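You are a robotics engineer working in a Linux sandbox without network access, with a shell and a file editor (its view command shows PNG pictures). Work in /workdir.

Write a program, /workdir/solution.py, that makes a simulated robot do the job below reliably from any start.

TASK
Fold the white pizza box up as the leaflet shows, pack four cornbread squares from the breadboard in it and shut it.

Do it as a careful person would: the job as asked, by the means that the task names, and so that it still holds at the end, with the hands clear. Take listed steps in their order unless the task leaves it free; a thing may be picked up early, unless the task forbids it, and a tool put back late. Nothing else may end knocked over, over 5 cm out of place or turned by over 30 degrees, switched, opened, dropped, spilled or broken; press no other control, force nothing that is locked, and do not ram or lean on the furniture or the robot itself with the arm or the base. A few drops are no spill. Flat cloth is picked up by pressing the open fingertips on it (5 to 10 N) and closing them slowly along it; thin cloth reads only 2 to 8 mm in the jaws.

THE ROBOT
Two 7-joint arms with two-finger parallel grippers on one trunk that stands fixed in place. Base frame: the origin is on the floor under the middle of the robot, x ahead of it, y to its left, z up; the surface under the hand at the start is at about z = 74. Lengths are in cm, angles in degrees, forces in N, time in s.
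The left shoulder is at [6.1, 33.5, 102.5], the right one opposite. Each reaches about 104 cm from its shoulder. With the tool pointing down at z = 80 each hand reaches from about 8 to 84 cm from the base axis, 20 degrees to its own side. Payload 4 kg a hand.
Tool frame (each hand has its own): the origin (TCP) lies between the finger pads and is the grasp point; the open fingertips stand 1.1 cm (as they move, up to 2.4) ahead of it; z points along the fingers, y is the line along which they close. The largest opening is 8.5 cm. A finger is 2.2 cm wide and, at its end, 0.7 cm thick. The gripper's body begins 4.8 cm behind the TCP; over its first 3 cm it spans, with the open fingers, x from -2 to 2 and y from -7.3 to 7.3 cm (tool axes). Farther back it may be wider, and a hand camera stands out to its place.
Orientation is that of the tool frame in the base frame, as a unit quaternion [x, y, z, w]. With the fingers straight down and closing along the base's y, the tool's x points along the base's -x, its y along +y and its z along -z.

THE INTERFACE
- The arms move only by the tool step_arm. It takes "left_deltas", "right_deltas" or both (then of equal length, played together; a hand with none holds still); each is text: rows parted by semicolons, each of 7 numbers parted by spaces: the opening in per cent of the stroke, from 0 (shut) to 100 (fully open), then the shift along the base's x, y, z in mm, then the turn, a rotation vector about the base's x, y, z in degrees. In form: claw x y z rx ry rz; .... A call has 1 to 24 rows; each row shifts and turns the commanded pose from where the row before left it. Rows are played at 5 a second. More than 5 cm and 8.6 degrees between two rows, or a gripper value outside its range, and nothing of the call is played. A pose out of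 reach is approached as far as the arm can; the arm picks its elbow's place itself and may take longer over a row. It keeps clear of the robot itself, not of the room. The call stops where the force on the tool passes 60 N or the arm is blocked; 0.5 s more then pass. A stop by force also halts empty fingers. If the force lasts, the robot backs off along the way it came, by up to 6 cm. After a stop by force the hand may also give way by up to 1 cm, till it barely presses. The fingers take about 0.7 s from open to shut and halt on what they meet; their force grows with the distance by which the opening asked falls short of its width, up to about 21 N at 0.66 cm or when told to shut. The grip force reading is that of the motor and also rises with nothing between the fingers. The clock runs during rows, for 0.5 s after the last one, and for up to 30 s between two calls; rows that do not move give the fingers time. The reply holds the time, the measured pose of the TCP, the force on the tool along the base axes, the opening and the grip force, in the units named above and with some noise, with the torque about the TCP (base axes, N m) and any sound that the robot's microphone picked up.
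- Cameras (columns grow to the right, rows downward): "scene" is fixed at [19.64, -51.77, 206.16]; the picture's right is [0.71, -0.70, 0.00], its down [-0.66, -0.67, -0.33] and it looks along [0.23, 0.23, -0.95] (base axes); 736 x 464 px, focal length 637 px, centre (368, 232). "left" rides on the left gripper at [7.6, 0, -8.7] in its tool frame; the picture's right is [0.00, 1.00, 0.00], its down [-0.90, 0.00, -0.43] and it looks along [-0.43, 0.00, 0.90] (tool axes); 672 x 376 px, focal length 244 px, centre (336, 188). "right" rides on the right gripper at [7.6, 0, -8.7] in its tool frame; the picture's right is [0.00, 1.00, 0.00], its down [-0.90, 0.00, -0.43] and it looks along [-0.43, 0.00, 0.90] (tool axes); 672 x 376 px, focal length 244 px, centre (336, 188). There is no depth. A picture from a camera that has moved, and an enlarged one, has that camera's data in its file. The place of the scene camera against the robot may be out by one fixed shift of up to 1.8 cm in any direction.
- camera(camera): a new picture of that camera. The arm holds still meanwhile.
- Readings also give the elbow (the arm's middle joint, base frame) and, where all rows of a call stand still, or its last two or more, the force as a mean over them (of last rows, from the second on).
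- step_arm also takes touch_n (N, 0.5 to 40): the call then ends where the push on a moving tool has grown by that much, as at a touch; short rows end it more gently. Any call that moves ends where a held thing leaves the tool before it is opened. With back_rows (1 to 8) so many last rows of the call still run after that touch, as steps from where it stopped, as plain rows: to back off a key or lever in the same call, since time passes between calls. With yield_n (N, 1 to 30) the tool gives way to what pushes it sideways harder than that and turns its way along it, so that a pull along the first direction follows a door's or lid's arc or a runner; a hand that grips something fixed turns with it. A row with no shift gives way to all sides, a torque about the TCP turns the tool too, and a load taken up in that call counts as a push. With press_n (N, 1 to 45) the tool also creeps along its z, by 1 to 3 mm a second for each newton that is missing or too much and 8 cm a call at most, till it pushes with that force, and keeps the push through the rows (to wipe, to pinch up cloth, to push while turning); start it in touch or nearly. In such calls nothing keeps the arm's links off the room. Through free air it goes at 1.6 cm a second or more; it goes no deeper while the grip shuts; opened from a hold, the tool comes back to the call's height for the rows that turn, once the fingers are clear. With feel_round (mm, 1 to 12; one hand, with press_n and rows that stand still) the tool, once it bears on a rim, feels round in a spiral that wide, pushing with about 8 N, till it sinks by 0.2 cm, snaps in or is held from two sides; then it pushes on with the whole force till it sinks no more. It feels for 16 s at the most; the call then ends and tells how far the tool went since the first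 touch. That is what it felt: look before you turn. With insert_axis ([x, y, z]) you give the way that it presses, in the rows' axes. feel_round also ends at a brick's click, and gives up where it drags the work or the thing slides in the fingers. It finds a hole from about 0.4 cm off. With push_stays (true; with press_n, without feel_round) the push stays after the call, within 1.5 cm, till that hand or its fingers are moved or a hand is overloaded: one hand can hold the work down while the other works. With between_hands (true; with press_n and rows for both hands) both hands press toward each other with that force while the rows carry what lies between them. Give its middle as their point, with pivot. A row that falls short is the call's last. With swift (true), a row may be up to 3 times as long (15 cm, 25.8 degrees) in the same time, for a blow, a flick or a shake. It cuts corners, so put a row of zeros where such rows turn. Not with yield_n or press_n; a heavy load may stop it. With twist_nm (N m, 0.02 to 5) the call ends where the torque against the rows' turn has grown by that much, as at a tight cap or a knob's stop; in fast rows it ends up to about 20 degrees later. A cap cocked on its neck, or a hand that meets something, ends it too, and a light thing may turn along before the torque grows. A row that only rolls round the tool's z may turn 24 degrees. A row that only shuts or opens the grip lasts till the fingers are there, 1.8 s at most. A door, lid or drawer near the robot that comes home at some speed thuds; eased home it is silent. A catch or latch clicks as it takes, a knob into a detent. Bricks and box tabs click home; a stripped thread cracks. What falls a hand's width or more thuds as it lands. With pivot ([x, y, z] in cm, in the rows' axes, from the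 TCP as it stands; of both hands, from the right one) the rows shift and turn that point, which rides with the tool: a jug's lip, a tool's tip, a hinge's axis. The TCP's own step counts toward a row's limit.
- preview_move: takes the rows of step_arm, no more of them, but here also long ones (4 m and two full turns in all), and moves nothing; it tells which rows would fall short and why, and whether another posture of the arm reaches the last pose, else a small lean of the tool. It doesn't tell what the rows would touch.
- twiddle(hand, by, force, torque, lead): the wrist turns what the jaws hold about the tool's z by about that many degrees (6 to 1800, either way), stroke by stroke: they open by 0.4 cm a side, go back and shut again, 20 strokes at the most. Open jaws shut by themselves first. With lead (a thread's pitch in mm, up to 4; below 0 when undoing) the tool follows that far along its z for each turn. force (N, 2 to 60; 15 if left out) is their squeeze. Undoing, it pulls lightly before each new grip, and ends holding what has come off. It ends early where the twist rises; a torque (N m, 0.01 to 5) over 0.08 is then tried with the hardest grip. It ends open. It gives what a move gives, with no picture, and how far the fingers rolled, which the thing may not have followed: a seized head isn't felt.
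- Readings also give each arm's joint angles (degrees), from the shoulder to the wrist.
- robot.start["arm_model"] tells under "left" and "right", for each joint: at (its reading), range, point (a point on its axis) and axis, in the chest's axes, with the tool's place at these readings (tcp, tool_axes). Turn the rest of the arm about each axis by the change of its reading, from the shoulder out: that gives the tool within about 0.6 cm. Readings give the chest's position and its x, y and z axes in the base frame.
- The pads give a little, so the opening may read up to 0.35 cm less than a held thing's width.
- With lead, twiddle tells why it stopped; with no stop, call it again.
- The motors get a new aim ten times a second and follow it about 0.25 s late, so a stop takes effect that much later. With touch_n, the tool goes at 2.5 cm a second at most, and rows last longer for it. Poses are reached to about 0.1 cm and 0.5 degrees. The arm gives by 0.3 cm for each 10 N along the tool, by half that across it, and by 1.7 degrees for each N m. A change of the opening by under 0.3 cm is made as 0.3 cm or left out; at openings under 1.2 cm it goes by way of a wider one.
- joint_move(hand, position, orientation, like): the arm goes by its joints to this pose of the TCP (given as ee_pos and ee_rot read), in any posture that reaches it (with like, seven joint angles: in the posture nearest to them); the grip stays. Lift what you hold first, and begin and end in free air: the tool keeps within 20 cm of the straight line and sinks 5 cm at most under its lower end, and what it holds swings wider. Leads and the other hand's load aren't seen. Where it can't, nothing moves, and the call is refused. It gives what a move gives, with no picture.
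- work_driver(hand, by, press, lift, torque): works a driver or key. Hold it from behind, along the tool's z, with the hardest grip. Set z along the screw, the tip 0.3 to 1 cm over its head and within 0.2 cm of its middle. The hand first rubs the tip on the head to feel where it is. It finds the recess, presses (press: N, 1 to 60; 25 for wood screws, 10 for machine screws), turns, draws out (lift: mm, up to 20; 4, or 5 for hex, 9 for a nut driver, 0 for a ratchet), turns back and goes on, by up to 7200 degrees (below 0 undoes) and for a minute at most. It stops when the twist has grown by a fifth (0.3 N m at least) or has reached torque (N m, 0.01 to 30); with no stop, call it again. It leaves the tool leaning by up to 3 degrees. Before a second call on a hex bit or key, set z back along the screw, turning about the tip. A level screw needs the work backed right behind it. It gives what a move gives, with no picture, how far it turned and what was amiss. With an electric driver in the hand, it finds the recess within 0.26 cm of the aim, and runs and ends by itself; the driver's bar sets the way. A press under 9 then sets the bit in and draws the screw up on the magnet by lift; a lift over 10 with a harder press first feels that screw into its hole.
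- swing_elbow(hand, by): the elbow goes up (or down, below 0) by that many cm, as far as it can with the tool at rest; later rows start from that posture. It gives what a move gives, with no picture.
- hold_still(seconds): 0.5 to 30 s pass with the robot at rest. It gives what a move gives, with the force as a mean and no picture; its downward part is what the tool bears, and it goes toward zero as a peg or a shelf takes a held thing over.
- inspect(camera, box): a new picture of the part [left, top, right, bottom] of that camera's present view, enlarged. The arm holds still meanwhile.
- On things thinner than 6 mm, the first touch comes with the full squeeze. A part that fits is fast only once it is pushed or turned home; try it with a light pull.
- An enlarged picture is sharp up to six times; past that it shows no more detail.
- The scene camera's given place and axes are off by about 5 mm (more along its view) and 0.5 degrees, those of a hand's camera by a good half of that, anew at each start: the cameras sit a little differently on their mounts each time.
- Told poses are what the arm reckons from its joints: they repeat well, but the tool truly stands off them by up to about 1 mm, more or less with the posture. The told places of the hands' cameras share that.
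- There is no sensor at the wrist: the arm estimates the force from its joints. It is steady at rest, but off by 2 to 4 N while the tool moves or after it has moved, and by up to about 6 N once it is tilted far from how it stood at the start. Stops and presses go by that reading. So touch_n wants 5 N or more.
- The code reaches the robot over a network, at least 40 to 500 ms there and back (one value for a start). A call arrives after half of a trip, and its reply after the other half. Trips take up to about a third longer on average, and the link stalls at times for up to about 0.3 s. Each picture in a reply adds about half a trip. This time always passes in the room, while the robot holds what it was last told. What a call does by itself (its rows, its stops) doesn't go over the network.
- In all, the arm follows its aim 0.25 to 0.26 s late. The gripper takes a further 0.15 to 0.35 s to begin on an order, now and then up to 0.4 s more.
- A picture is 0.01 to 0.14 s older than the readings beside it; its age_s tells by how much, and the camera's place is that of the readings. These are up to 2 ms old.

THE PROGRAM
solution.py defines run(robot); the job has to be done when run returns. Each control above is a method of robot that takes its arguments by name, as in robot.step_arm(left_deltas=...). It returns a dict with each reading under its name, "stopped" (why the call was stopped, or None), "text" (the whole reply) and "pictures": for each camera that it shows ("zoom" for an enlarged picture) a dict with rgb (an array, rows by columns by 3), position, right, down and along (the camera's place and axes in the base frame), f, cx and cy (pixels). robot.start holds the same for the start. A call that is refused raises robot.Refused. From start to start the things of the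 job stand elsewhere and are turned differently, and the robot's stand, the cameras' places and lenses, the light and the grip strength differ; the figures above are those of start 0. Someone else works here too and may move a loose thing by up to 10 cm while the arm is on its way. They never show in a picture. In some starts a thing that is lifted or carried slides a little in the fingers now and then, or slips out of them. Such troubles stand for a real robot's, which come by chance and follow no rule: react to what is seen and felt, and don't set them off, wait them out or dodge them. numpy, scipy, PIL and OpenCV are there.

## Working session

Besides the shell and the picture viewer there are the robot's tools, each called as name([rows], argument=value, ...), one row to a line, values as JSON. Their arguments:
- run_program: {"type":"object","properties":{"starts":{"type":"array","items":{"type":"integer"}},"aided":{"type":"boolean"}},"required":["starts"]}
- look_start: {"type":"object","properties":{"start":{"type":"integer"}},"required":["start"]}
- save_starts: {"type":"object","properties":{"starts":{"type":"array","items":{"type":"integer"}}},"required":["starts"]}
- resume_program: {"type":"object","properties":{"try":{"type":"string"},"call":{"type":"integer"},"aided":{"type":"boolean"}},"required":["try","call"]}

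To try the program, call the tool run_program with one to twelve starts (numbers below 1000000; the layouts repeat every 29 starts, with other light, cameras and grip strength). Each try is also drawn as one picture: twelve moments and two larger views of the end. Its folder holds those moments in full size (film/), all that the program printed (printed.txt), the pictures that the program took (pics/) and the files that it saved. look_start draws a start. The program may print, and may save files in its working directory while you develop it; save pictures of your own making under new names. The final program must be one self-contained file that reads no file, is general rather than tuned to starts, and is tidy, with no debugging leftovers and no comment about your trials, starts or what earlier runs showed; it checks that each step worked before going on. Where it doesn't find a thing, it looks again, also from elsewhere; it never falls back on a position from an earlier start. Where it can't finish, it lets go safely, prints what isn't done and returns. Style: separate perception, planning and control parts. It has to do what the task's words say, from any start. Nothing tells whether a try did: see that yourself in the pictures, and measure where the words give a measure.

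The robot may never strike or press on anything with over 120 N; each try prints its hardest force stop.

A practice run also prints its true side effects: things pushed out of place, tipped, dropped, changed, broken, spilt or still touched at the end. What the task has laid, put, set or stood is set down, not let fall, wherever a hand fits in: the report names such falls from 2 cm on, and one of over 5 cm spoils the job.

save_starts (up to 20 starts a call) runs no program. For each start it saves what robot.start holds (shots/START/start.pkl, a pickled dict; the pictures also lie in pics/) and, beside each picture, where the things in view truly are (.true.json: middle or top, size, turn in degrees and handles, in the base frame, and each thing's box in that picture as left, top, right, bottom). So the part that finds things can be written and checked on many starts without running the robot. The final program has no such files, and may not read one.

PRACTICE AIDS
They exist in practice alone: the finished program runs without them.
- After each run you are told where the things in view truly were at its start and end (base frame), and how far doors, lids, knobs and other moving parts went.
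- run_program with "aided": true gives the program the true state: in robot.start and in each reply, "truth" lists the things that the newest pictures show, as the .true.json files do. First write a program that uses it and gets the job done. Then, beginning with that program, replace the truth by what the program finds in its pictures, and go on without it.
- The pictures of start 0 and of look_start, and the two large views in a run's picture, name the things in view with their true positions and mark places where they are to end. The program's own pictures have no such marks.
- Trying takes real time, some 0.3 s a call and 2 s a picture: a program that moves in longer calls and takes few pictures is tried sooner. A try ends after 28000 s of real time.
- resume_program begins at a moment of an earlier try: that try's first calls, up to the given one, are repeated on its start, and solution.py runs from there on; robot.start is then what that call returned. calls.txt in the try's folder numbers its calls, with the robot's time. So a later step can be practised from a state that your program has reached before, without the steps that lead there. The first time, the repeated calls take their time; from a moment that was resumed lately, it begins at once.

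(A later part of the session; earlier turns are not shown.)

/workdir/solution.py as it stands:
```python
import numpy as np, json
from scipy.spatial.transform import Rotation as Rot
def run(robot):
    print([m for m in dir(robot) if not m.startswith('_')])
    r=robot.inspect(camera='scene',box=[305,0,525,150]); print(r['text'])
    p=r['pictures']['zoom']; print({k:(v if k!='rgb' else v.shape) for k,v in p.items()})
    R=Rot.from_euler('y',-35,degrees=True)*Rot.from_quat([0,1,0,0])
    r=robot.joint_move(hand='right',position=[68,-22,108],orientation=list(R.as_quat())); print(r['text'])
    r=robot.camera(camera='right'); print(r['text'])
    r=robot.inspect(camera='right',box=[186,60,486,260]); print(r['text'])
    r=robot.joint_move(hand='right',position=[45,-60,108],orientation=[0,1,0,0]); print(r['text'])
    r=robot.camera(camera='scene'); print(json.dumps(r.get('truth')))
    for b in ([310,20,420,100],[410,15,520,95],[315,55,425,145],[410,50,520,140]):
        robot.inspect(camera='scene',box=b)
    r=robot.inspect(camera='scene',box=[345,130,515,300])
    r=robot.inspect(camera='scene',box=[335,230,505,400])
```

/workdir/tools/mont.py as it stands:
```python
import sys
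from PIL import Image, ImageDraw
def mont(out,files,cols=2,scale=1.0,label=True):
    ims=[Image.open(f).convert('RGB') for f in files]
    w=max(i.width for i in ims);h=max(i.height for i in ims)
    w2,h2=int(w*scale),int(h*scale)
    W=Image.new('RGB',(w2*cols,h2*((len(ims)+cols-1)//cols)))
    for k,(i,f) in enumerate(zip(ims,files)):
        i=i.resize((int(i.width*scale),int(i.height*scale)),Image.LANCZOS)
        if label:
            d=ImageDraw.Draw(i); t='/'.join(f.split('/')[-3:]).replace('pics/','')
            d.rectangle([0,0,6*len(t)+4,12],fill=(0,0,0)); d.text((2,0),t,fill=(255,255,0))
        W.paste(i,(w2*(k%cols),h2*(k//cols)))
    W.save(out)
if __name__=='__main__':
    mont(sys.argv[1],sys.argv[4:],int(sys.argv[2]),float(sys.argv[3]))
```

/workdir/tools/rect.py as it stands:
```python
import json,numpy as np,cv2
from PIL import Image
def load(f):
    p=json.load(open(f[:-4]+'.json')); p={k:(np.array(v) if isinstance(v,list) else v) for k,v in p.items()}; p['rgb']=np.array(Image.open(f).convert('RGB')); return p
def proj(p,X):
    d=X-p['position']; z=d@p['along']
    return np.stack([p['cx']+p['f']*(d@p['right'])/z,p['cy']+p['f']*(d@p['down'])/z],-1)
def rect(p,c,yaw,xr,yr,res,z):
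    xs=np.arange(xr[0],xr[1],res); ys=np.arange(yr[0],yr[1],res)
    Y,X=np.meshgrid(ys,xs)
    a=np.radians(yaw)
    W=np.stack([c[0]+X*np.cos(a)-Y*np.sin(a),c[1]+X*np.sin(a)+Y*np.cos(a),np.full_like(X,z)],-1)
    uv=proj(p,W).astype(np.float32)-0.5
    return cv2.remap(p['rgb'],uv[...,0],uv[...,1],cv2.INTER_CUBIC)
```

View /workdir/work/a.png

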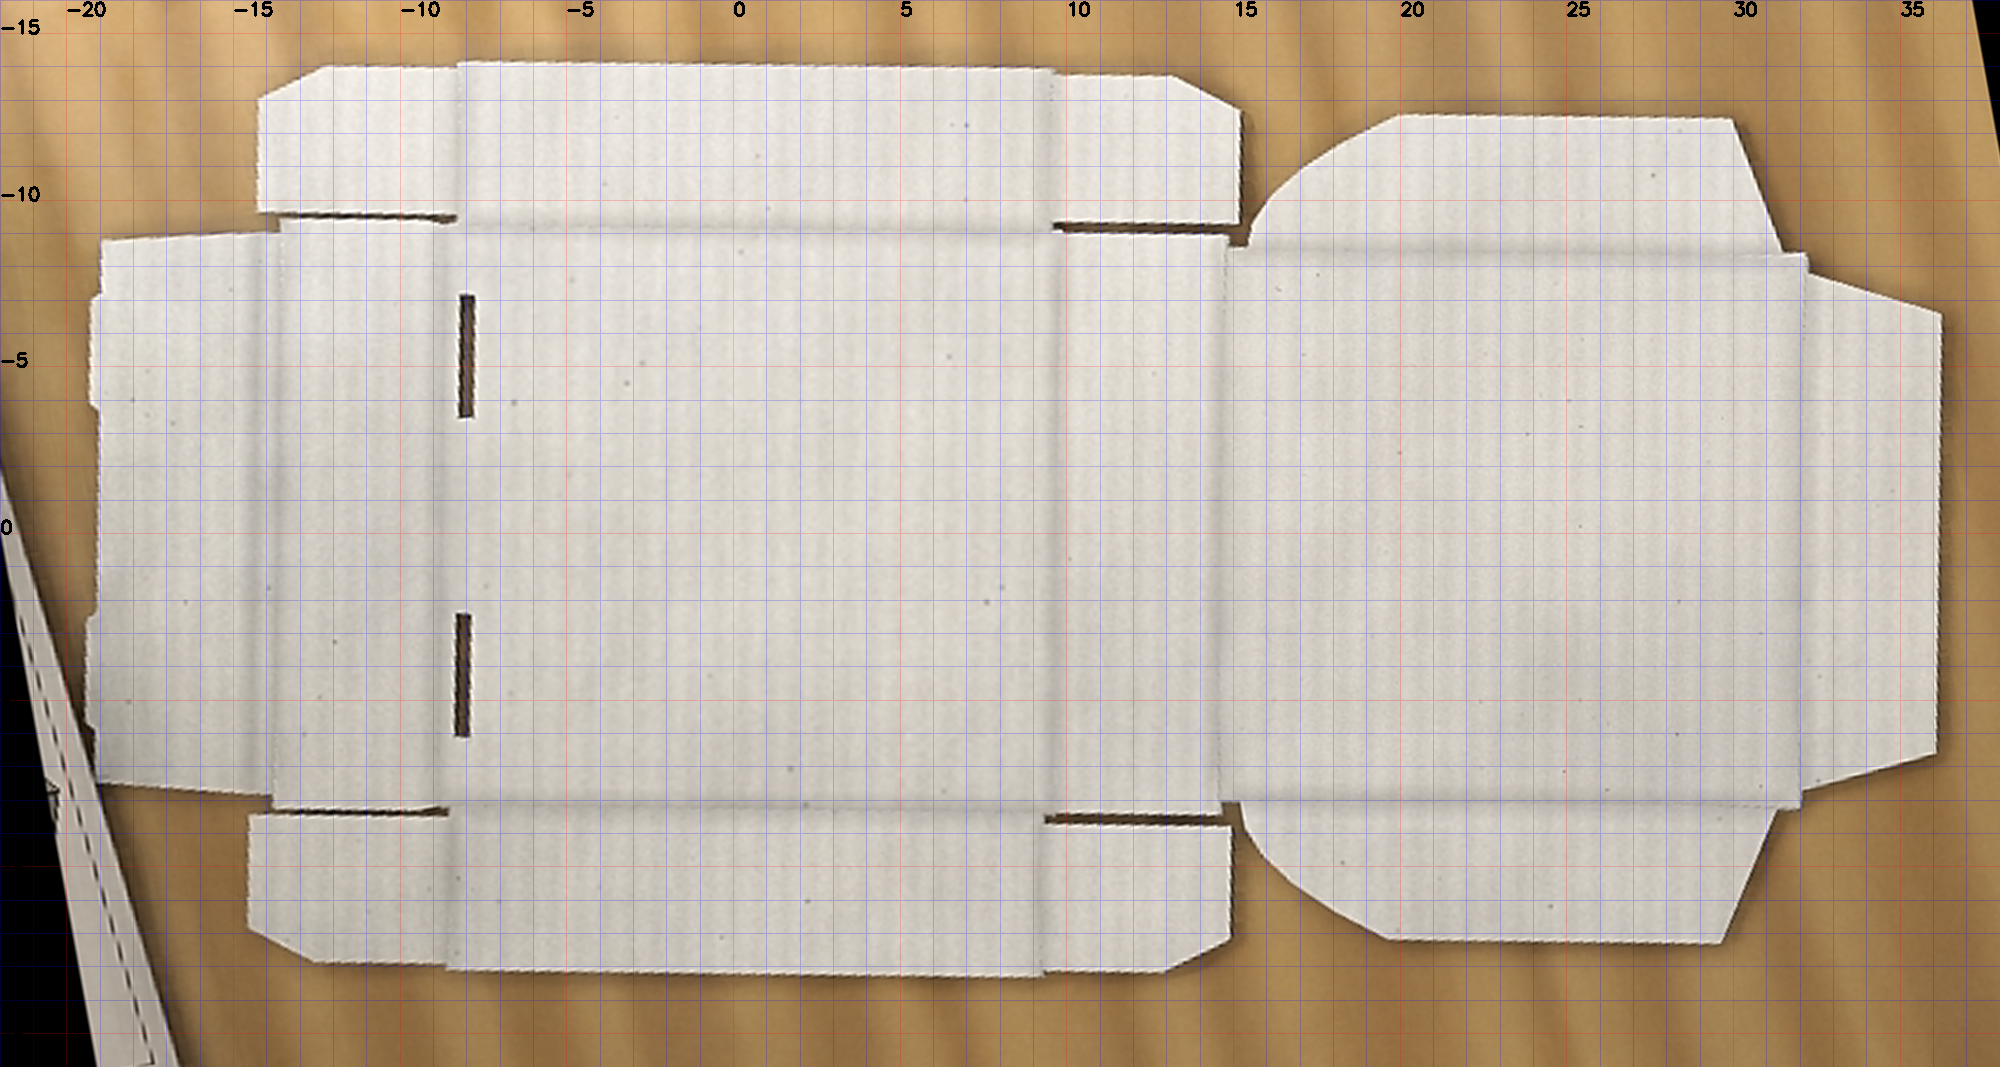

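```bash
cd /workdir
mkdir -p dev && cat > dev/lib0.py <<'EOF'
import numpy as np, json, pickle
from scipy.spatial.transform import Rotation as Rot
HANDS=('left','right')
TABLE=74.0
def V(*a): return np.array(a,float)
def unit(v): v=np.asarray(v,float); return v/np.linalg.norm(v)
def rot(axis,deg): return Rot.from_rotvec(unit(axis)*np.radians(deg)).as_matrix()
def frame(z,x):
    z=unit(z); x=np.asarray(x,float); x=unit(x-z*(x@z)); return np.column_stack([x,np.cross(z,x),z])
class Bot:
    def __init__(s,robot):
        s.robot=robot; s.n=0; s.take(robot.start); s.cmd={}; s.grip={}
        for h in HANDS: s.sync(h); s.grip[h]=min(100,max(0,s.r[h+'_grip_width']/8.5*100)); s.grip[h]=0 if s.grip[h]<3 else s.grip[h]
        s.truth={}; s.note(robot.start)
    def take(s,r):
        if 'left_ee_pos' not in r: r=s.robot.hold_still(seconds=0.5); s.n+=1
        s.r=r
    def pos(s,h): return np.array(s.r[h+'_ee_pos'])
    def R(s,h): return Rot.from_quat(s.r[h+'_ee_rot']).as_matrix()
    def F(s,h): return np.array(s.r[h+'_ft_force'])
    def sync(s,h): s.cmd[h]=(s.pos(h),s.R(h))
    def call(s,name,**k):
        r=getattr(s.robot,name)(**k); s.n+=1
        if 'left_ee_pos' in r: s.r=r
        s.note(r); return r
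    def note(s,r):
        s.new={}
        for t in r.get('truth') or []:
            n=t['name'].replace('white pizza box','').strip() or 'box'
            s.truth[n]=t; s.new[n]=t
    def extra(s):
        return [l for l in s.r['text'].split('\n') if not l.startswith(('left_','right_','chest','time_s'))]
    def log(s,tag,hs=HANDS):
        print(f"#{s.n} {tag} t={s.r['time_s']}",*[f"| {h[0]} {s.r[h+'_ee_pos']} e={np.round(s.pos(h)-s.cmd[h][0],2).tolist()} F={s.r[h+'_ft_force']} w={s.r[h+'_grip_width']}" for h in hs],s.r['stopped'] or '',*s.extra())
    def angles(s):
        b=s.new.get('box')
        print('   T:',(b['centre'],b['yaw'],b['tilt']) if b else '',{''.join(w[0] for w in n.split()):t['now'] for n,t in s.new.items() if 'now' in t})
    def cam(s,c):
        r=s.call('camera',camera=c); s.angles(); return r['pictures'][c]
    def zoom(s,c,box):
        r=s.call('inspect',camera=c,box=[int(v) for v in box]); s.angles(); return r['pictures']['zoom']
    def go(s,left=None,right=None,step=3.0,turn=8.0,**opt):
        """left/right: list of (pos,R,grip); None entries keep."""
        W={h:w for h,w in (('left',left),('right',right)) if w is not None}
        rows={h:[] for h in W}; cur={h:(*s.cmd[h],s.grip[h]) for h in W}; ends=[]
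        for i in range(max(len(w) for w in W.values())):
            seg={}; n=1
            for h,w in W.items():
                p,R,g=w[min(i,len(w)-1)]; p0,R0,g0=cur[h]
                p=p0 if p is None else np.asarray(p,float); R=R0 if R is None else R; g=g0 if g is None else g
                rv=np.degrees(Rot.from_matrix(R@R0.T).as_rotvec())
                n=max(n,int(np.ceil(np.linalg.norm(p-p0)/step-1e-6)),int(np.ceil(np.linalg.norm(rv)/turn-1e-6)))
                seg[h]=(p0,R0,p-p0,rv,g); cur[h]=(p,R,g)
            for k in range(n):
                e={}
                for h,(p0,R0,d,rv,g) in seg.items():
                    rows[h].append('%.2f %.3f %.3f %.3f %.4f %.4f %.4f'%(g,*(d*10/n),*(rv/n)))
                    e[h]=(p0+d*(k+1)/n,Rot.from_rotvec(np.radians(rv)*(k+1)/n).as_matrix()@R0,g)
                ends.append(e)
        for a in range(0,len(ends),24):
            r=s.call('step_arm',**{h+'_deltas':'; '.join(rows[h][a:a+24]) for h in W},**opt)
            e=ends[min(a+24,len(ends))-1]
            for h in W: s.cmd[h]=e[h][:2]; s.grip[h]=e[h][2]
            if r['stopped'] or 'press_n' in opt:
                for h in W: s.sync(h)
                if r['stopped']: break
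        return r
    def one(s,h,pts,**k): return s.go(**{h:pts},**k)
    def jm(s,h,p,R,like=None):
        k={'like':list(like)} if like is not None else {}
        s.call('joint_move',hand=h,position=[float(v) for v in p],orientation=Rot.from_matrix(R).as_quat().tolist(),**k); s.sync(h)
class Box:
    def __init__(s,x,y,yaw): s.c=V(x,y,TABLE); s.yaw=yaw; s.R=rot([0,0,1],yaw)
    def p(s,x,y,z): return s.c+s.R@V(x,y,z)
    def d(s,x,y,z): return s.R@V(x,y,z)
def proj(p,X):
    d=np.asarray(X)-p['position']; z=d@p['along']
    return np.stack([p['cx']+p['f']*(d@p['right'])/z,p['cy']+p['f']*(d@p['down'])/z],-1)
EOF
cat > dev/e1.py <<'EOF'
def run(robot):
    b=Bot(robot); b.log('start'); print(b.r['left_joint angles'],b.r['right_joint angles'])
    D=[0,0,-1]
    b.go(left=[(V(48,25,100),frame(D,[0,-1,0]),0),(V(48,25,100),frame(D,[1,0,0]),0)],right=[(V(48,-22,100),frame(D,[0,1,0]),0),(V(48,-15,100),frame(D,[1,0,0]),0)])
    b.log('turned'); print(b.r['left_joint angles'],b.r['right_joint angles'],list(b.r['pictures']), b.r.keys())
    # left camera looks at right hand
    Rl=frame([0,np.cos(np.radians(5)),-np.sin(np.radians(5))],[0,0,1])
    b.go(left=[(V(48,25,100),frame(D,[0,1,0]),100),(V(48,8,108),Rl,100)]); b.log('side'); print(b.r['left_joint angles'])
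    def shots():
        p=b.cam('left'); u=proj(p,b.pos('right')+V(0,0,9)); b.zoom('left',[u[0]-160,max(0,u[1]-110),u[0]+160,u[1]+110])
        u=proj(p,b.pos('right')+V(0,0,1)); b.zoom('left',[u[0]-60,u[1]-34,u[0]+60,u[1]+34]); b.log('shot'); print(b.r['right_ee_rot'])
    shots()
    b.go(right=[(None,frame(D,[0,-1,0]),0)]); shots()
    b.go(right=[(None,None,60)]*3); shots()
    b.go(right=[(None,None,100)]*3); shots()
EOF
cat > mk <<'EOF'
#!/bin/bash
cd /workdir; cat "$@" > solution.py
EOF
chmod +x mk; ./mk dev/lib0.py dev/e1.py
```

```text
(no output)
```

run_program(starts=[3], aided=true)

```text
start 3: the program crashed; ended at 10 s after 4 calls; force stops 0; side effects: none; picture: runs/004_start3/film.png
truly, at the start (base frame, cm): white pizza box middle [61.1, -10.9, 74.2], turned 79.0 degrees; cornbread square middle [78.0, 23.6, 76.5], turned -100.0 degrees; white pizza box inside top [61.0, -10.8, 74.3], turned 79.0 degrees; cornbread square middle [76.2, 15.8, 76.5], turned -105.0 degrees; cornbread square middle [85.2, 13.8, 76.5], turned -99.0 degrees; cornbread square middle [87.0, 21.7, 76.5], turned -103.0 degrees; white pizza box left back ear middle [47.6, -19.5, 74.2], turned to -0.0 degrees (shut 90.0, open 0.0); white pizza box left side middle [58.9, -21.8, 74.2], turned to -0.0 degrees (shut 90.0, open 0.0); white pizza box back wall middle [49.7, -8.6, 74.2], turned to -0.1 degrees (shut 90.0, open 0.0); white pizza box left lid wing middle [36.5, -16.2, 74.1], turned to 0.0 degrees (shut 90.0, open 0.0); white pizza box lid middle [38.9, -6.4, 74.1], turned to 0.1 degrees (shut 90.0, open 0.0); white pizza box right back ear middle [52.0, 2.3, 74.2], turned to -0.0 degrees (shut 90.0, open 0.0); white pizza box left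 front ear middle [70.4, -24.1, 74.2], turned to -0.0 degrees (shut 90.0, open 0.0); white pizza box right side middle [63.3, 0.0, 74.2], turned to -0.0 degrees (shut 90.0, open 0.0); white pizza box front wall middle [72.5, -13.2, 74.2], turned to -0.0 degrees (shut 90.0, open 0.0); napkin middle [65.7, 37.2, 75.8], its own corners [[69.8, 39.4, 74.1], [75.3, 33.4, 74.1], [67.2, 28.4, 74.1], [54.6, 46.0, 74.1]], 29% lying open
truly, at the end (base frame, cm): white pizza box middle [61.1, -10.9, 74.2], turned 79.0 degrees; cornbread square middle [78.0, 23.6, 76.5], turned -100.0 degrees; white pizza box inside top [61.0, -10.8, 74.3], turned 79.0 degrees; cornbread square middle [76.2, 15.8, 76.5], turned -105.0 degrees; cornbread square middle [85.2, 13.8, 76.5], turned -99.0 degrees; cornbread square middle [87.0, 21.7, 76.5], turned -103.0 degrees; white pizza box left back ear middle [47.6, -19.5, 74.2], turned to -0.0 degrees (shut 90.0, open 0.0); white pizza box back wall middle [49.7, -8.6, 74.2], turned to -0.1 degrees (shut 90.0, open 0.0); white pizza box left lid wing middle [36.5, -16.2, 74.1], turned to 0.0 degrees (shut 90.0, open 0.0); white pizza box lid middle [38.9, -6.4, 74.1], turned to 0.1 degrees (shut 90.0, open 0.0); white pizza box left side middle [58.9, -21.8, 74.2], turned to -0.0 degrees (shut 90.0, open 0.0); white pizza box right back ear middle [52.0, 2.3, 74.2], turned to -0.0 degrees (shut 90.0, open 0.0); white pizza box right lid wing middle [40.5, 3.6, 74.1], turned to 0.0 degrees (shut 90.0, open 0.0); white pizza box right side middle [63.3, 0.0, 74.2], turned to -0.0 degrees (shut 90.0, open 0.0); white pizza box lid flap middle [28.4, -4.2, 74.2], turned to 0.0 degrees (shut 90.0, open 0.0); white pizza box left front ear middle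 [70.4, -24.1, 74.2], turned to -0.0 degrees (shut 90.0, open 0.0)
truly, parts that move: white pizza box left back ear turns from 90 (shut) to 0 (open) degrees: -0 at the start, -0 to -0 on the way, -0 at the end; white pizza box left side turns from 90 (shut) to 0 (open) degrees: -0 at the start, -0 to -0 on the way, -0 at the end; white pizza box back wall turns from 90 (shut) to 0 (open) degrees: -0.1 at the start, -0.1 to -0.1 on the way, -0.1 at the end; white pizza box left lid wing turns from 90 (shut) to 0 (open) degrees: 0 at the start, 0 to 0 on the way, 0 at the end; white pizza box lid turns from 90 (shut) to 0 (open) degrees: 0.1 at the start, 0.1 to 0.1 on the way, 0.1 at the end; white pizza box right back ear turns from 90 (shut) to 0 (open) degrees: -0 at the start, -0 to -0 on the way, -0 at the end; white pizza box left front ear turns from 90 (shut) to 0 (open) degrees: -0 at the start, -0 to -0 on the way, -0 at the end; white pizza box right side turns from 90 (shut) to 0 (open) degrees: -0 at the start, -0 to -0 on the way, -0 at the end
 141.3]
#1 turned t=5.4 | l [47.96, 25.02, 99.96] e=[-0.04, 0.02, -0.04] F=[-0.1, -1.3, 0.0] w=0.0 | r [48.08, -15.07, 99.99] e=[0.08, -0.07, -0.01] F=[1.7, 0.0, 1.4] w=0.0  left joints allow a turn about the tool's z of: [250.0, -170.0] right joints allow a turn about the tool's z of: [210.0, -250.0]
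[-0.5, 19.5, -15.3, 92.3, 5.5, 68.8, -16.1] [18.2, 22.8, -6.9, 86.7, 2.8, 70.7, -25.7] [] dict_keys(['stopped', 'text', 'time_s', 'left_ee_pos', 'left_ee_rot', 'left_ft_force', 'left_wrist_torque', 'left_grip_width', 'left_gripper_force', 'left_joint angles', 'left_elbow', 'right_ee_pos', 'right_ee_rot', 'right_ft_force', 'right_wrist_torque', 'right_grip_width', 'right_gripper_force', 'right_joint angles', 'right_elbow', "left joints allow a turn about the tool's z of", "right joints allow a turn about the tool's z of", 'chest position', 'chest axes', 'truth', 'pictures'])
#2 side t=9.8 | l [47.94, 15.87, 104.31] e=[-0.06, 7.87, -3.69] F=[-0.1, 1.7, -1.0] w=8.5 | r [48.07, -15.12, 99.99] e=[0.07, -0.12, -0.01] F=[1.8, 0.4, 0.7] w=0.0  left hand out of reach, approached as far as the arm can: row 19 (row 19: the arm would meet the other arm; short by 1.7 cm and 8.0 degrees) left joints allow a turn about the tool's z of: [320.0, -40.0]
[46.0, 40.0, 6.3, 65.9, 30.0, 104.5, -130.7]
   T: ([61.1, -10.9, 74.2], 79.0, 0) {'lbe': -0.0, 'bw': -0.1, 'llw': 0.0, 'l': 0.1, 'ls': -0.0, 'rbe': -0.0, 'rlw': 0.0, 'rs': -0.0, 'lf': 0.0, 'lfe': -0.0}
Traceback (most recent call last):
  File "solution.py", line 90, in run
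    shots()
    ~~~~~^^
  File "solution.py", line 88, in shots
    p=b.cam('left'); u=proj(p,b.pos('right')+V(0,0,9)); b.zoom('left',[u[0]-160,max(0,u[1]-110),u[0]+160,u[1]+110])
                                                        ~~~~~~^^^^^^^^^^^^^^^^^^^^^^^^^^^^^^^^^^^^^^^^^^^^^^^^^^^^^
  File "solution.py", line 41, in zoom
    r=s.call('inspect',camera=c,box=[int(v) for v in box]); s.angles(); return r['pictures']['zoom']
  File "solution.py", line 23, in call
    r=getattr(s.robot,name)(**k); s.n+=1
Refused: -1655 is not a number from 0 to 376
```

```bash
cd /workdir && sed -i "s/if not l.startswith(('left_','right_','chest','time_s'))/if not l.startswith(('left_','right_','chest','time_s')) and 'joints allow' not in l/" dev/lib0.py && cat > dev/e1.py <<'EOF'
def run(robot):
    b=Bot(robot)
    D=[0,0,-1]
    b.go(left=[(V(48,25,100),frame(D,[0,-1,0]),100)],right=[(V(48,-22,100),frame(D,[0,1,0]),0),(V(58,-15,100),frame(D,[1,0,0]),0)])
    Rl=frame([0,-np.cos(np.radians(5)),np.sin(np.radians(5))],[0,0,1])
    b.go(left=[(V(58,0,98),Rl,100)]); b.log('side'); print(b.r['left_joint angles'])
    def z(u,w,h):
        b.zoom('left',np.clip([u[0]-w,u[1]-h,u[0]+w,u[1]+h],0,[672,376,672,376]))
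    def shots():
        p=b.cam('left'); z(proj(p,b.pos('right')+V(0,0,6)),150,90)
        z(proj(p,b.pos('right')+V(0,0,1)),70,40); print(b.r['right_ee_pos'],b.r['right_ee_rot'],b.r['right_grip_width'])
    b.go(right=[(V(58,-15,97),None,0)])
    shots()
    b.go(right=[(None,frame(D,[0,-1,0]),0)]); shots()
    b.go(right=[(None,None,60)]*5); shots()
    b.go(right=[(None,None,100)]*5); shots()
    b.go(left=[(V(58,15,112),Rl,100)]);  b.cam('left'); b.zoom('left',[186,100,486,280])
    b.go(right=[(None,frame(D,[1,0,0]),0)]); b.zoom('left',[186,100,486,280])
    b.go(right=[(None,frame(D,[0,1,0]),0)]); b.zoom('left',[186,100,486,280]); b.log('end')
EOF
./mk dev/lib0.py dev/e1.py
```

```text
(no output)
```

run_program(starts=[3], aided=true)

```text
start 3: the program ran to its end; ended at 26 s after 25 calls; force stops 0; side effects: none; picture: runs/005_start3/film.png
truly, at the start (base frame, cm): white pizza box middle [61.1, -10.9, 74.2], turned 79.0 degrees; cornbread square middle [78.0, 23.6, 76.5], turned -100.0 degrees; white pizza box inside top [61.0, -10.8, 74.3], turned 79.0 degrees; cornbread square middle [76.2, 15.8, 76.5], turned -105.0 degrees; cornbread square middle [85.2, 13.8, 76.5], turned -99.0 degrees; cornbread square middle [87.0, 21.7, 76.5], turned -103.0 degrees; white pizza box left back ear middle [47.6, -19.5, 74.2], turned to -0.0 degrees (shut 90.0, open 0.0); white pizza box left side middle [58.9, -21.8, 74.2], turned to -0.0 degrees (shut 90.0, open 0.0); white pizza box back wall middle [49.7, -8.6, 74.2], turned to -0.1 degrees (shut 90.0, open 0.0); white pizza box left lid wing middle [36.5, -16.2, 74.1], turned to 0.0 degrees (shut 90.0, open 0.0); white pizza box lid middle [38.9, -6.4, 74.1], turned to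 0.1 degrees (shut 90.0, open 0.0); white pizza box right back ear middle [52.0, 2.3, 74.2], turned to -0.0 degrees (shut 90.0, open 0.0); white pizza box left front ear middle [70.4, -24.1, 74.2], turned to -0.0 degrees (shut 90.0, open 0.0); white pizza box right side middle [63.3, 0.0, 74.2], turned to -0.0 degrees (shut 90.0, open 0.0); white pizza box front wall middle [72.5, -13.2, 74.2], turned to -0.0 degrees (shut 90.0, open 0.0); napkin middle [65.7, 37.2, 75.8], its own corners [[69.8, 39.4, 74.1], [75.3, 33.4, 74.1], [67.2, 28.4, 74.1], [54.6, 46.0, 74.1]], 29% lying open
truly, at the end (base frame, cm): white pizza box middle [61.1, -10.9, 74.2], turned 79.0 degrees; cornbread square middle [78.0, 23.6, 76.5], turned -100.0 degrees; white pizza box inside top [61.0, -10.8, 74.3], turned 79.0 degrees; cornbread square middle [76.2, 15.8, 76.5], turned -105.0 degrees; cornbread square middle [85.2, 13.8, 76.5], turned -99.0 degrees; cornbread square middle [87.0, 21.7, 76.5], turned -103.0 degrees; white pizza box left side middle [58.9, -21.8, 74.2], turned to -0.0 degrees (shut 90.0, open 0.0); white pizza box back wall middle [49.7, -8.6, 74.2], turned to -0.1 degrees (shut 90.0, open 0.0); white pizza box left back ear middle [47.6, -19.5, 74.2], turned to -0.0 degrees (shut 90.0, open 0.0); white pizza box front wall middle [72.5, -13.2, 74.2], turned to -0.0 degrees (shut 90.0, open 0.0); white pizza box left front ear middle [70.4, -24.1, 74.2], turned to -0.0 degrees (shut 90.0, open 0.0); white pizza box right side middle [63.3, 0.0, 74.2], turned to -0.0 degrees (shut 90.0, open 0.0); white pizza box wall top middle [75.3, -13.7, 74.2], turned to -0.0 degrees (shut 90.0, open 0.0); white pizza box right back ear middle [52.0, 2.3, 74.2], turned to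 -0.0 degrees (shut 90.0, open 0.0); white pizza box inner wall middle [77.9, -14.3, 74.2], turned to 0.0 degrees (shut 90.0, open 0.0); white pizza box lid middle [38.9, -6.4, 74.1], turned to 0.1 degrees (shut 90.0, open 0.0)
truly, parts that move: white pizza box left back ear turns from 90 (shut) to 0 (open) degrees: -0 at the start, -0 to -0 on the way, -0 at the end; white pizza box left side turns from 90 (shut) to 0 (open) degrees: -0 at the start, -0 to -0 on the way, -0 at the end; white pizza box back wall turns from 90 (shut) to 0 (open) degrees: -0.1 at the start, -0.1 to -0.1 on the way, -0.1 at the end; white pizza box left lid wing turns from 90 (shut) to 0 (open) degrees: 0 at the start, 0 to 0 on the way, 0 at the end; white pizza box lid turns from 90 (shut) to 0 (open) degrees: 0.1 at the start, 0.1 to 0.1 on the way, 0.1 at the end; white pizza box right back ear turns from 90 (shut) to 0 (open) degrees: -0 at the start, -0 to -0 on the way, -0 at the end; white pizza box left front ear turns from 90 (shut) to 0 (open) degrees: -0 at the start, -0 to -0 on the way, -0 at the end; white pizza box right side turns from 90 (shut) to 0 (open) degrees: -0 at the start, -0 to -0 on the way, -0 at the end
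 'rfe': -0.0, 'rlw': 0.0}
[57.98, -15.07, 97.05] [1.0, 0.0, -0.001, 0.0] 0.0
   T: ([61.1, -10.9, 74.2], 79.0, 0) {'ls': -0.0, 'rs': -0.0, 'rbe': -0.0, 'bw': -0.1, 'lbe': -0.0, 'fw': -0.0, 'lfe': -0.0, 'wt': -0.0, 'rfe': -0.0, 'rlw': 0.0}
   T: ([61.1, -10.9, 74.2], 79.0, 0) {'ls': -0.0, 'rs': -0.0, 'rbe': -0.0, 'bw': -0.1, 'lbe': -0.0, 'fw': -0.0, 'lfe': -0.0, 'wt': -0.0, 'rfe': -0.0, 'rlw': 0.0}
   T: ([61.1, -10.9, 74.2], 79.0, 0) {'ls': -0.0, 'rs': -0.0, 'rbe': -0.0, 'bw': -0.1, 'lbe': -0.0, 'fw': -0.0, 'lfe': -0.0, 'wt': -0.0, 'rfe': -0.0, 'rlw': 0.0}
[58.0, -15.13, 96.98] [0.708, -0.706, 0.0, -0.001] 0.0
   T: ([61.1, -10.9, 74.2], 79.0, 0) {'ls': -0.0, 'rs': -0.0, 'rbe': -0.0, 'bw': -0.1, 'lbe': -0.0, 'fw': -0.0, 'lfe': -0.0, 'wt': -0.0, 'rfe': -0.0, 'rlw': 0.0}
   T: ([61.1, -10.9, 74.2], 79.0, 0) {'ls': -0.0, 'rs': -0.0, 'rbe': -0.0, 'bw': -0.1, 'lbe': -0.0, 'fw': -0.0, 'lfe': -0.0, 'wt': -0.0, 'rfe': -0.0, 'rlw': 0.0}
   T: ([61.1, -10.9, 74.2], 79.0, 0) {'ls': -0.0, 'rs': -0.0, 'rbe': -0.0, 'bw': -0.1, 'lbe': -0.0, 'fw': -0.0, 'lfe': -0.0, 'wt': -0.0, 'rfe': -0.0, 'rlw': 0.0}
[58.0, -15.12, 96.98] [0.708, -0.707, 0.0, -0.001] 5.11
   T: ([61.1, -10.9, 74.2], 79.0, 0) {'ls': -0.0, 'rs': -0.0, 'rbe': -0.0, 'bw': -0.1, 'lbe': -0.0, 'fw': -0.0, 'lfe': -0.0, 'wt': -0.0, 'rfe': -0.0, 'rlw': 0.0}
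   T: ([61.1, -10.9, 74.2], 79.0, 0) {'ls': -0.0, 'rs': -0.0, 'rbe': -0.0, 'bw': -0.1, 'lbe': -0.0, 'fw': -0.0, 'lfe': -0.0, 'wt': -0.0, 'rfe': -0.0, 'rlw': 0.0}
   T: ([61.1, -10.9, 74.2], 79.0, 0) {'ls': -0.0, 'rs': -0.0, 'rbe': -0.0, 'bw': -0.1, 'lbe': -0.0, 'fw': -0.0, 'lfe': -0.0, 'wt': -0.0, 'rfe': -0.0, 'rlw': 0.0}
[58.0, -15.12, 96.98] [0.708, -0.707, 0.0, -0.001] 8.5
   T: ([61.1, -10.9, 74.2], 79.0, 0) {'ls': -0.0, 'bw': -0.1, 'lbe': -0.0, 'fw': -0.0, 'lfe': -0.0, 'rs': -0.0, 'wt': -0.0, 'rbe': -0.0, 'iw': 0.0, 'l': 0.1}
   T: ([61.1, -10.9, 74.2], 79.0, 0) {'ls': -0.0, 'bw': -0.1, 'lbe': -0.0, 'fw': -0.0, 'lfe': -0.0, 'rs': -0.0, 'wt': -0.0, 'rbe': -0.0, 'iw': 0.0, 'l': 0.1}
   T: ([61.1, -10.9, 74.2], 79.0, 0) {'ls': -0.0, 'bw': -0.1, 'lbe': -0.0, 'fw': -0.0, 'lfe': -0.0, 'rs': -0.0, 'wt': -0.0, 'rbe': -0.0, 'iw': 0.0, 'l': 0.1}
   T: ([61.1, -10.9, 74.2], 79.0, 0) {'ls': -0.0, 'bw': -0.1, 'lbe': -0.0, 'fw': -0.0, 'lfe': -0.0, 'rs': -0.0, 'wt': -0.0, 'rbe': -0.0, 'iw': 0.0, 'l': 0.1}
#25 end t=26.1 | l [57.92, 15.02, 111.95] e=[-0.08, 0.02, -0.05] F=[-2.0, -4.1, -0.4] w=8.5 | r [57.97, -15.14, 97.01] e=[-0.03, -0.14, 0.01] F=[0.4, 0.0, 2.0] w=0.0
```

```bash
cd /workdir; ls runs/005_start3/pics/*.png | tr '\n' ' '; P=runs/005_start3/pics; python3 tools/mont.py work/a.png 3 0.9 $(ls $P/*zoom.png)
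```

```text
runs/005_start3/pics/000_left.png runs/005_start3/pics/000_right.png runs/005_start3/pics/000_scene.png runs/005_start3/pics/005_left.png runs/005_start3/pics/006_zoom.png runs/005_start3/pics/007_zoom.png runs/005_start3/pics/010_left.png runs/005_start3/pics/011_zoom.png runs/005_start3/pics/012_zoom.png runs/005_start3/pics/014_left.png runs/005_start3/pics/015_zoom.png runs/005_start3/pics/016_zoom.png runs/005_start3/pics/018_left.png runs/005_start3/pics/020_zoom.png runs/005_start3/pics/021_zoom.png runs/005_start3/pics/023_left.png runs/005_start3/pics/024_zoom.png runs/005_start3/pics/027_zoom.png runs/005_start3/pics/029_zoom.png 
```

View /workdir/work/a.png

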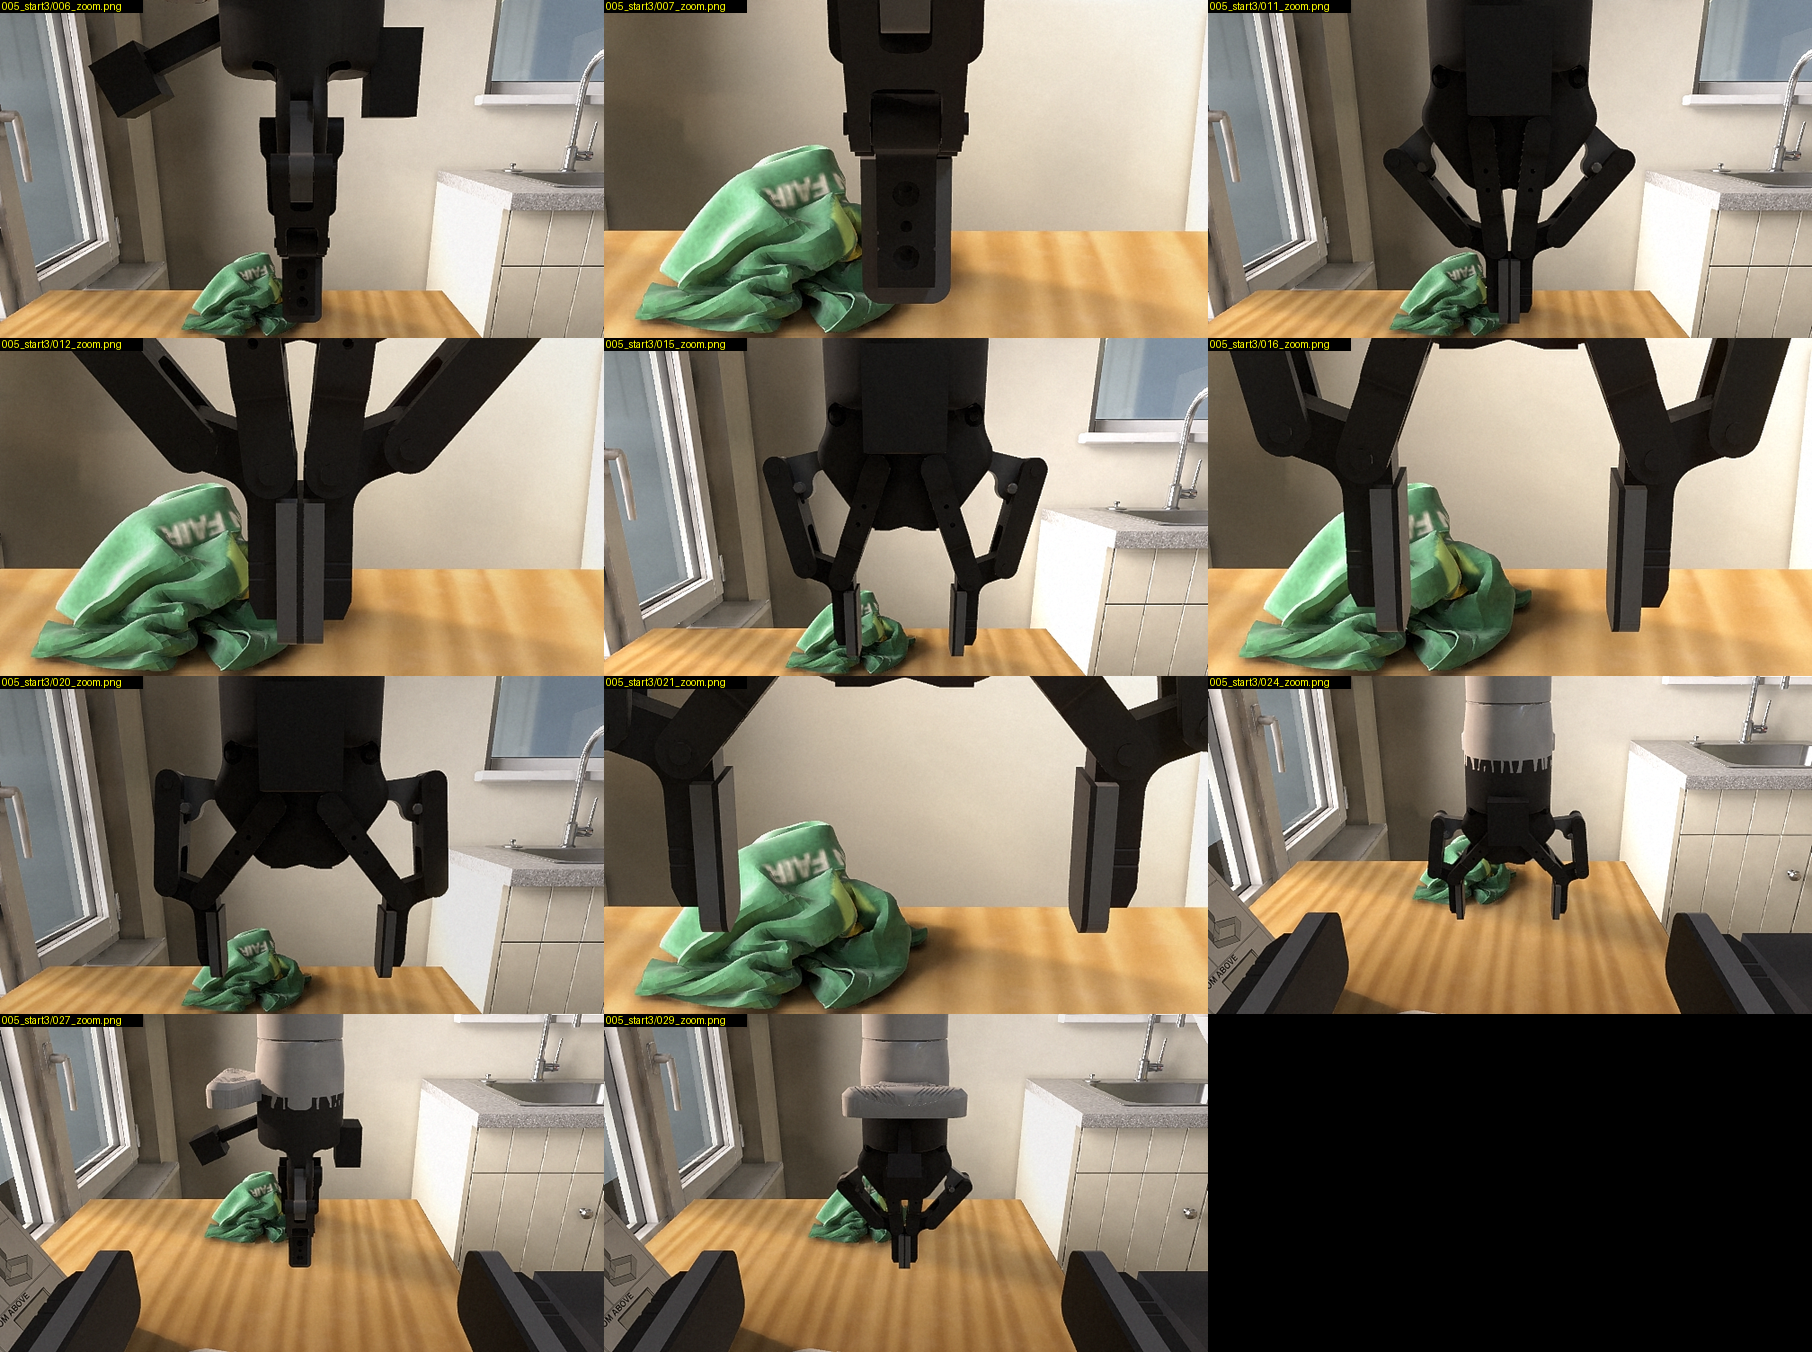

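```bash
cd /workdir && python3 - <<'EOF'
import sys; sys.path.insert(0,'tools')
from rect import *
P='runs/005_start3/pics/'
out=[]
for f,c in (('006_zoom',[57.98,-15.07,97.05]),('011_zoom',[58.0,-15.13,96.98]),('020_zoom',[58,-15.12,96.98])):
    p=load(P+f+'.png'); res=0.03
    xs=np.arange(-10,10,res); zs=np.arange(-13,4,res)
    X,Z=np.meshgrid(xs,zs)
    W=np.stack([c[0]+X,np.full_like(X,c[1]+0.8),c[2]-Z],-1)
    uv=proj(p,W).astype(np.float32)-0.5
    a=cv2.remap(p['rgb'],uv[...,0],uv[...,1],cv2.INTER_CUBIC)
    a=(255*(a/255.)**0.55).astype(np.uint8)
    o=a.copy()
    for x in range(-10,10): u=int((x+10)/res); cv2.line(o,(u,0),(u,999),(255,0,0) if x%5==0 else (0,0,255),1)
    for z in range(-13,4): u=int((z+13)/res); cv2.line(o,(0,u),(999,u),(255,0,0) if z%5==0 else (0,0,255),1)
    out.append(cv2.addWeighted(a,0.7,o,0.3,0))
Image.fromarray(np.hstack(out)).save('work/a.png')
EOF
```

```text
(no output)
```

View /workdir/work/a.png

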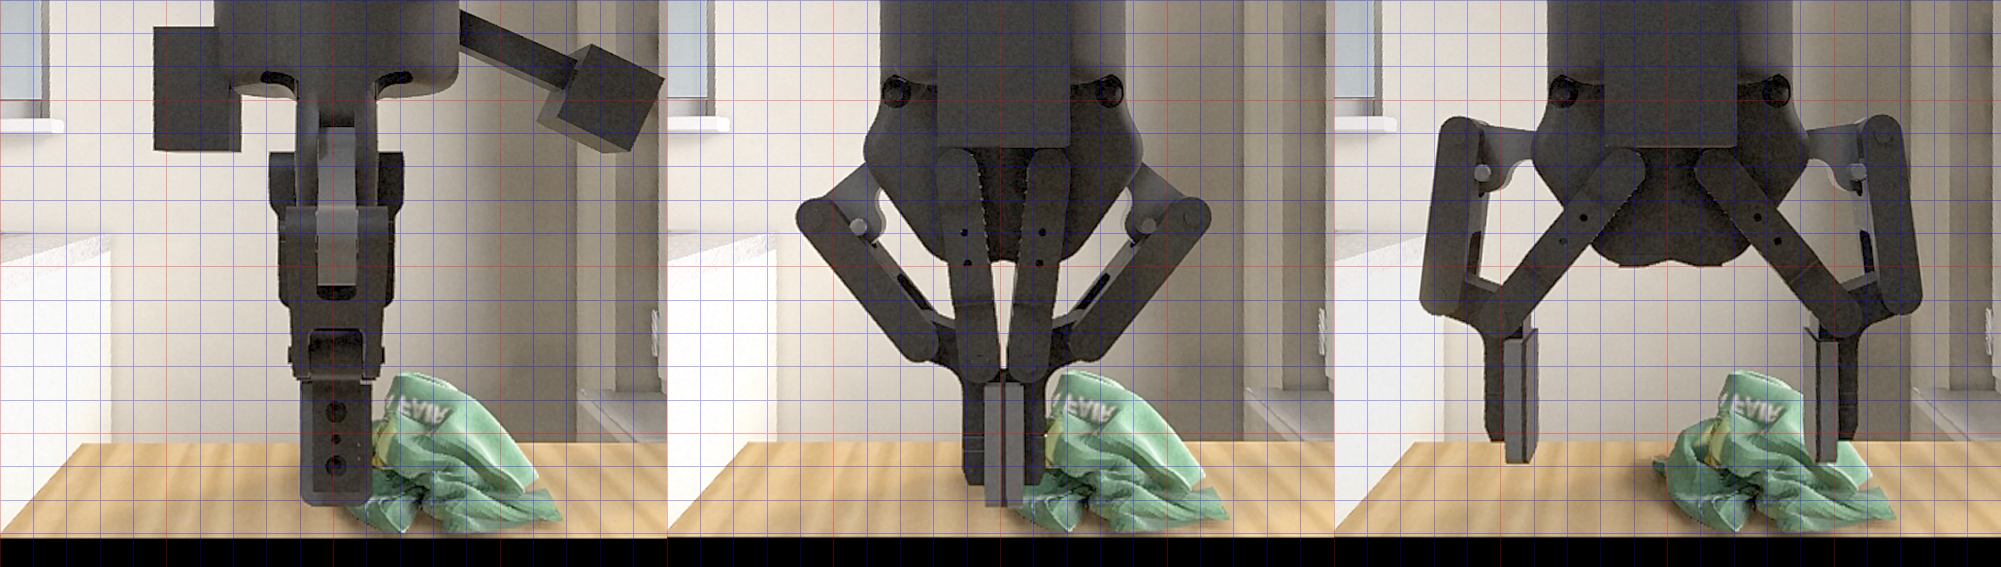

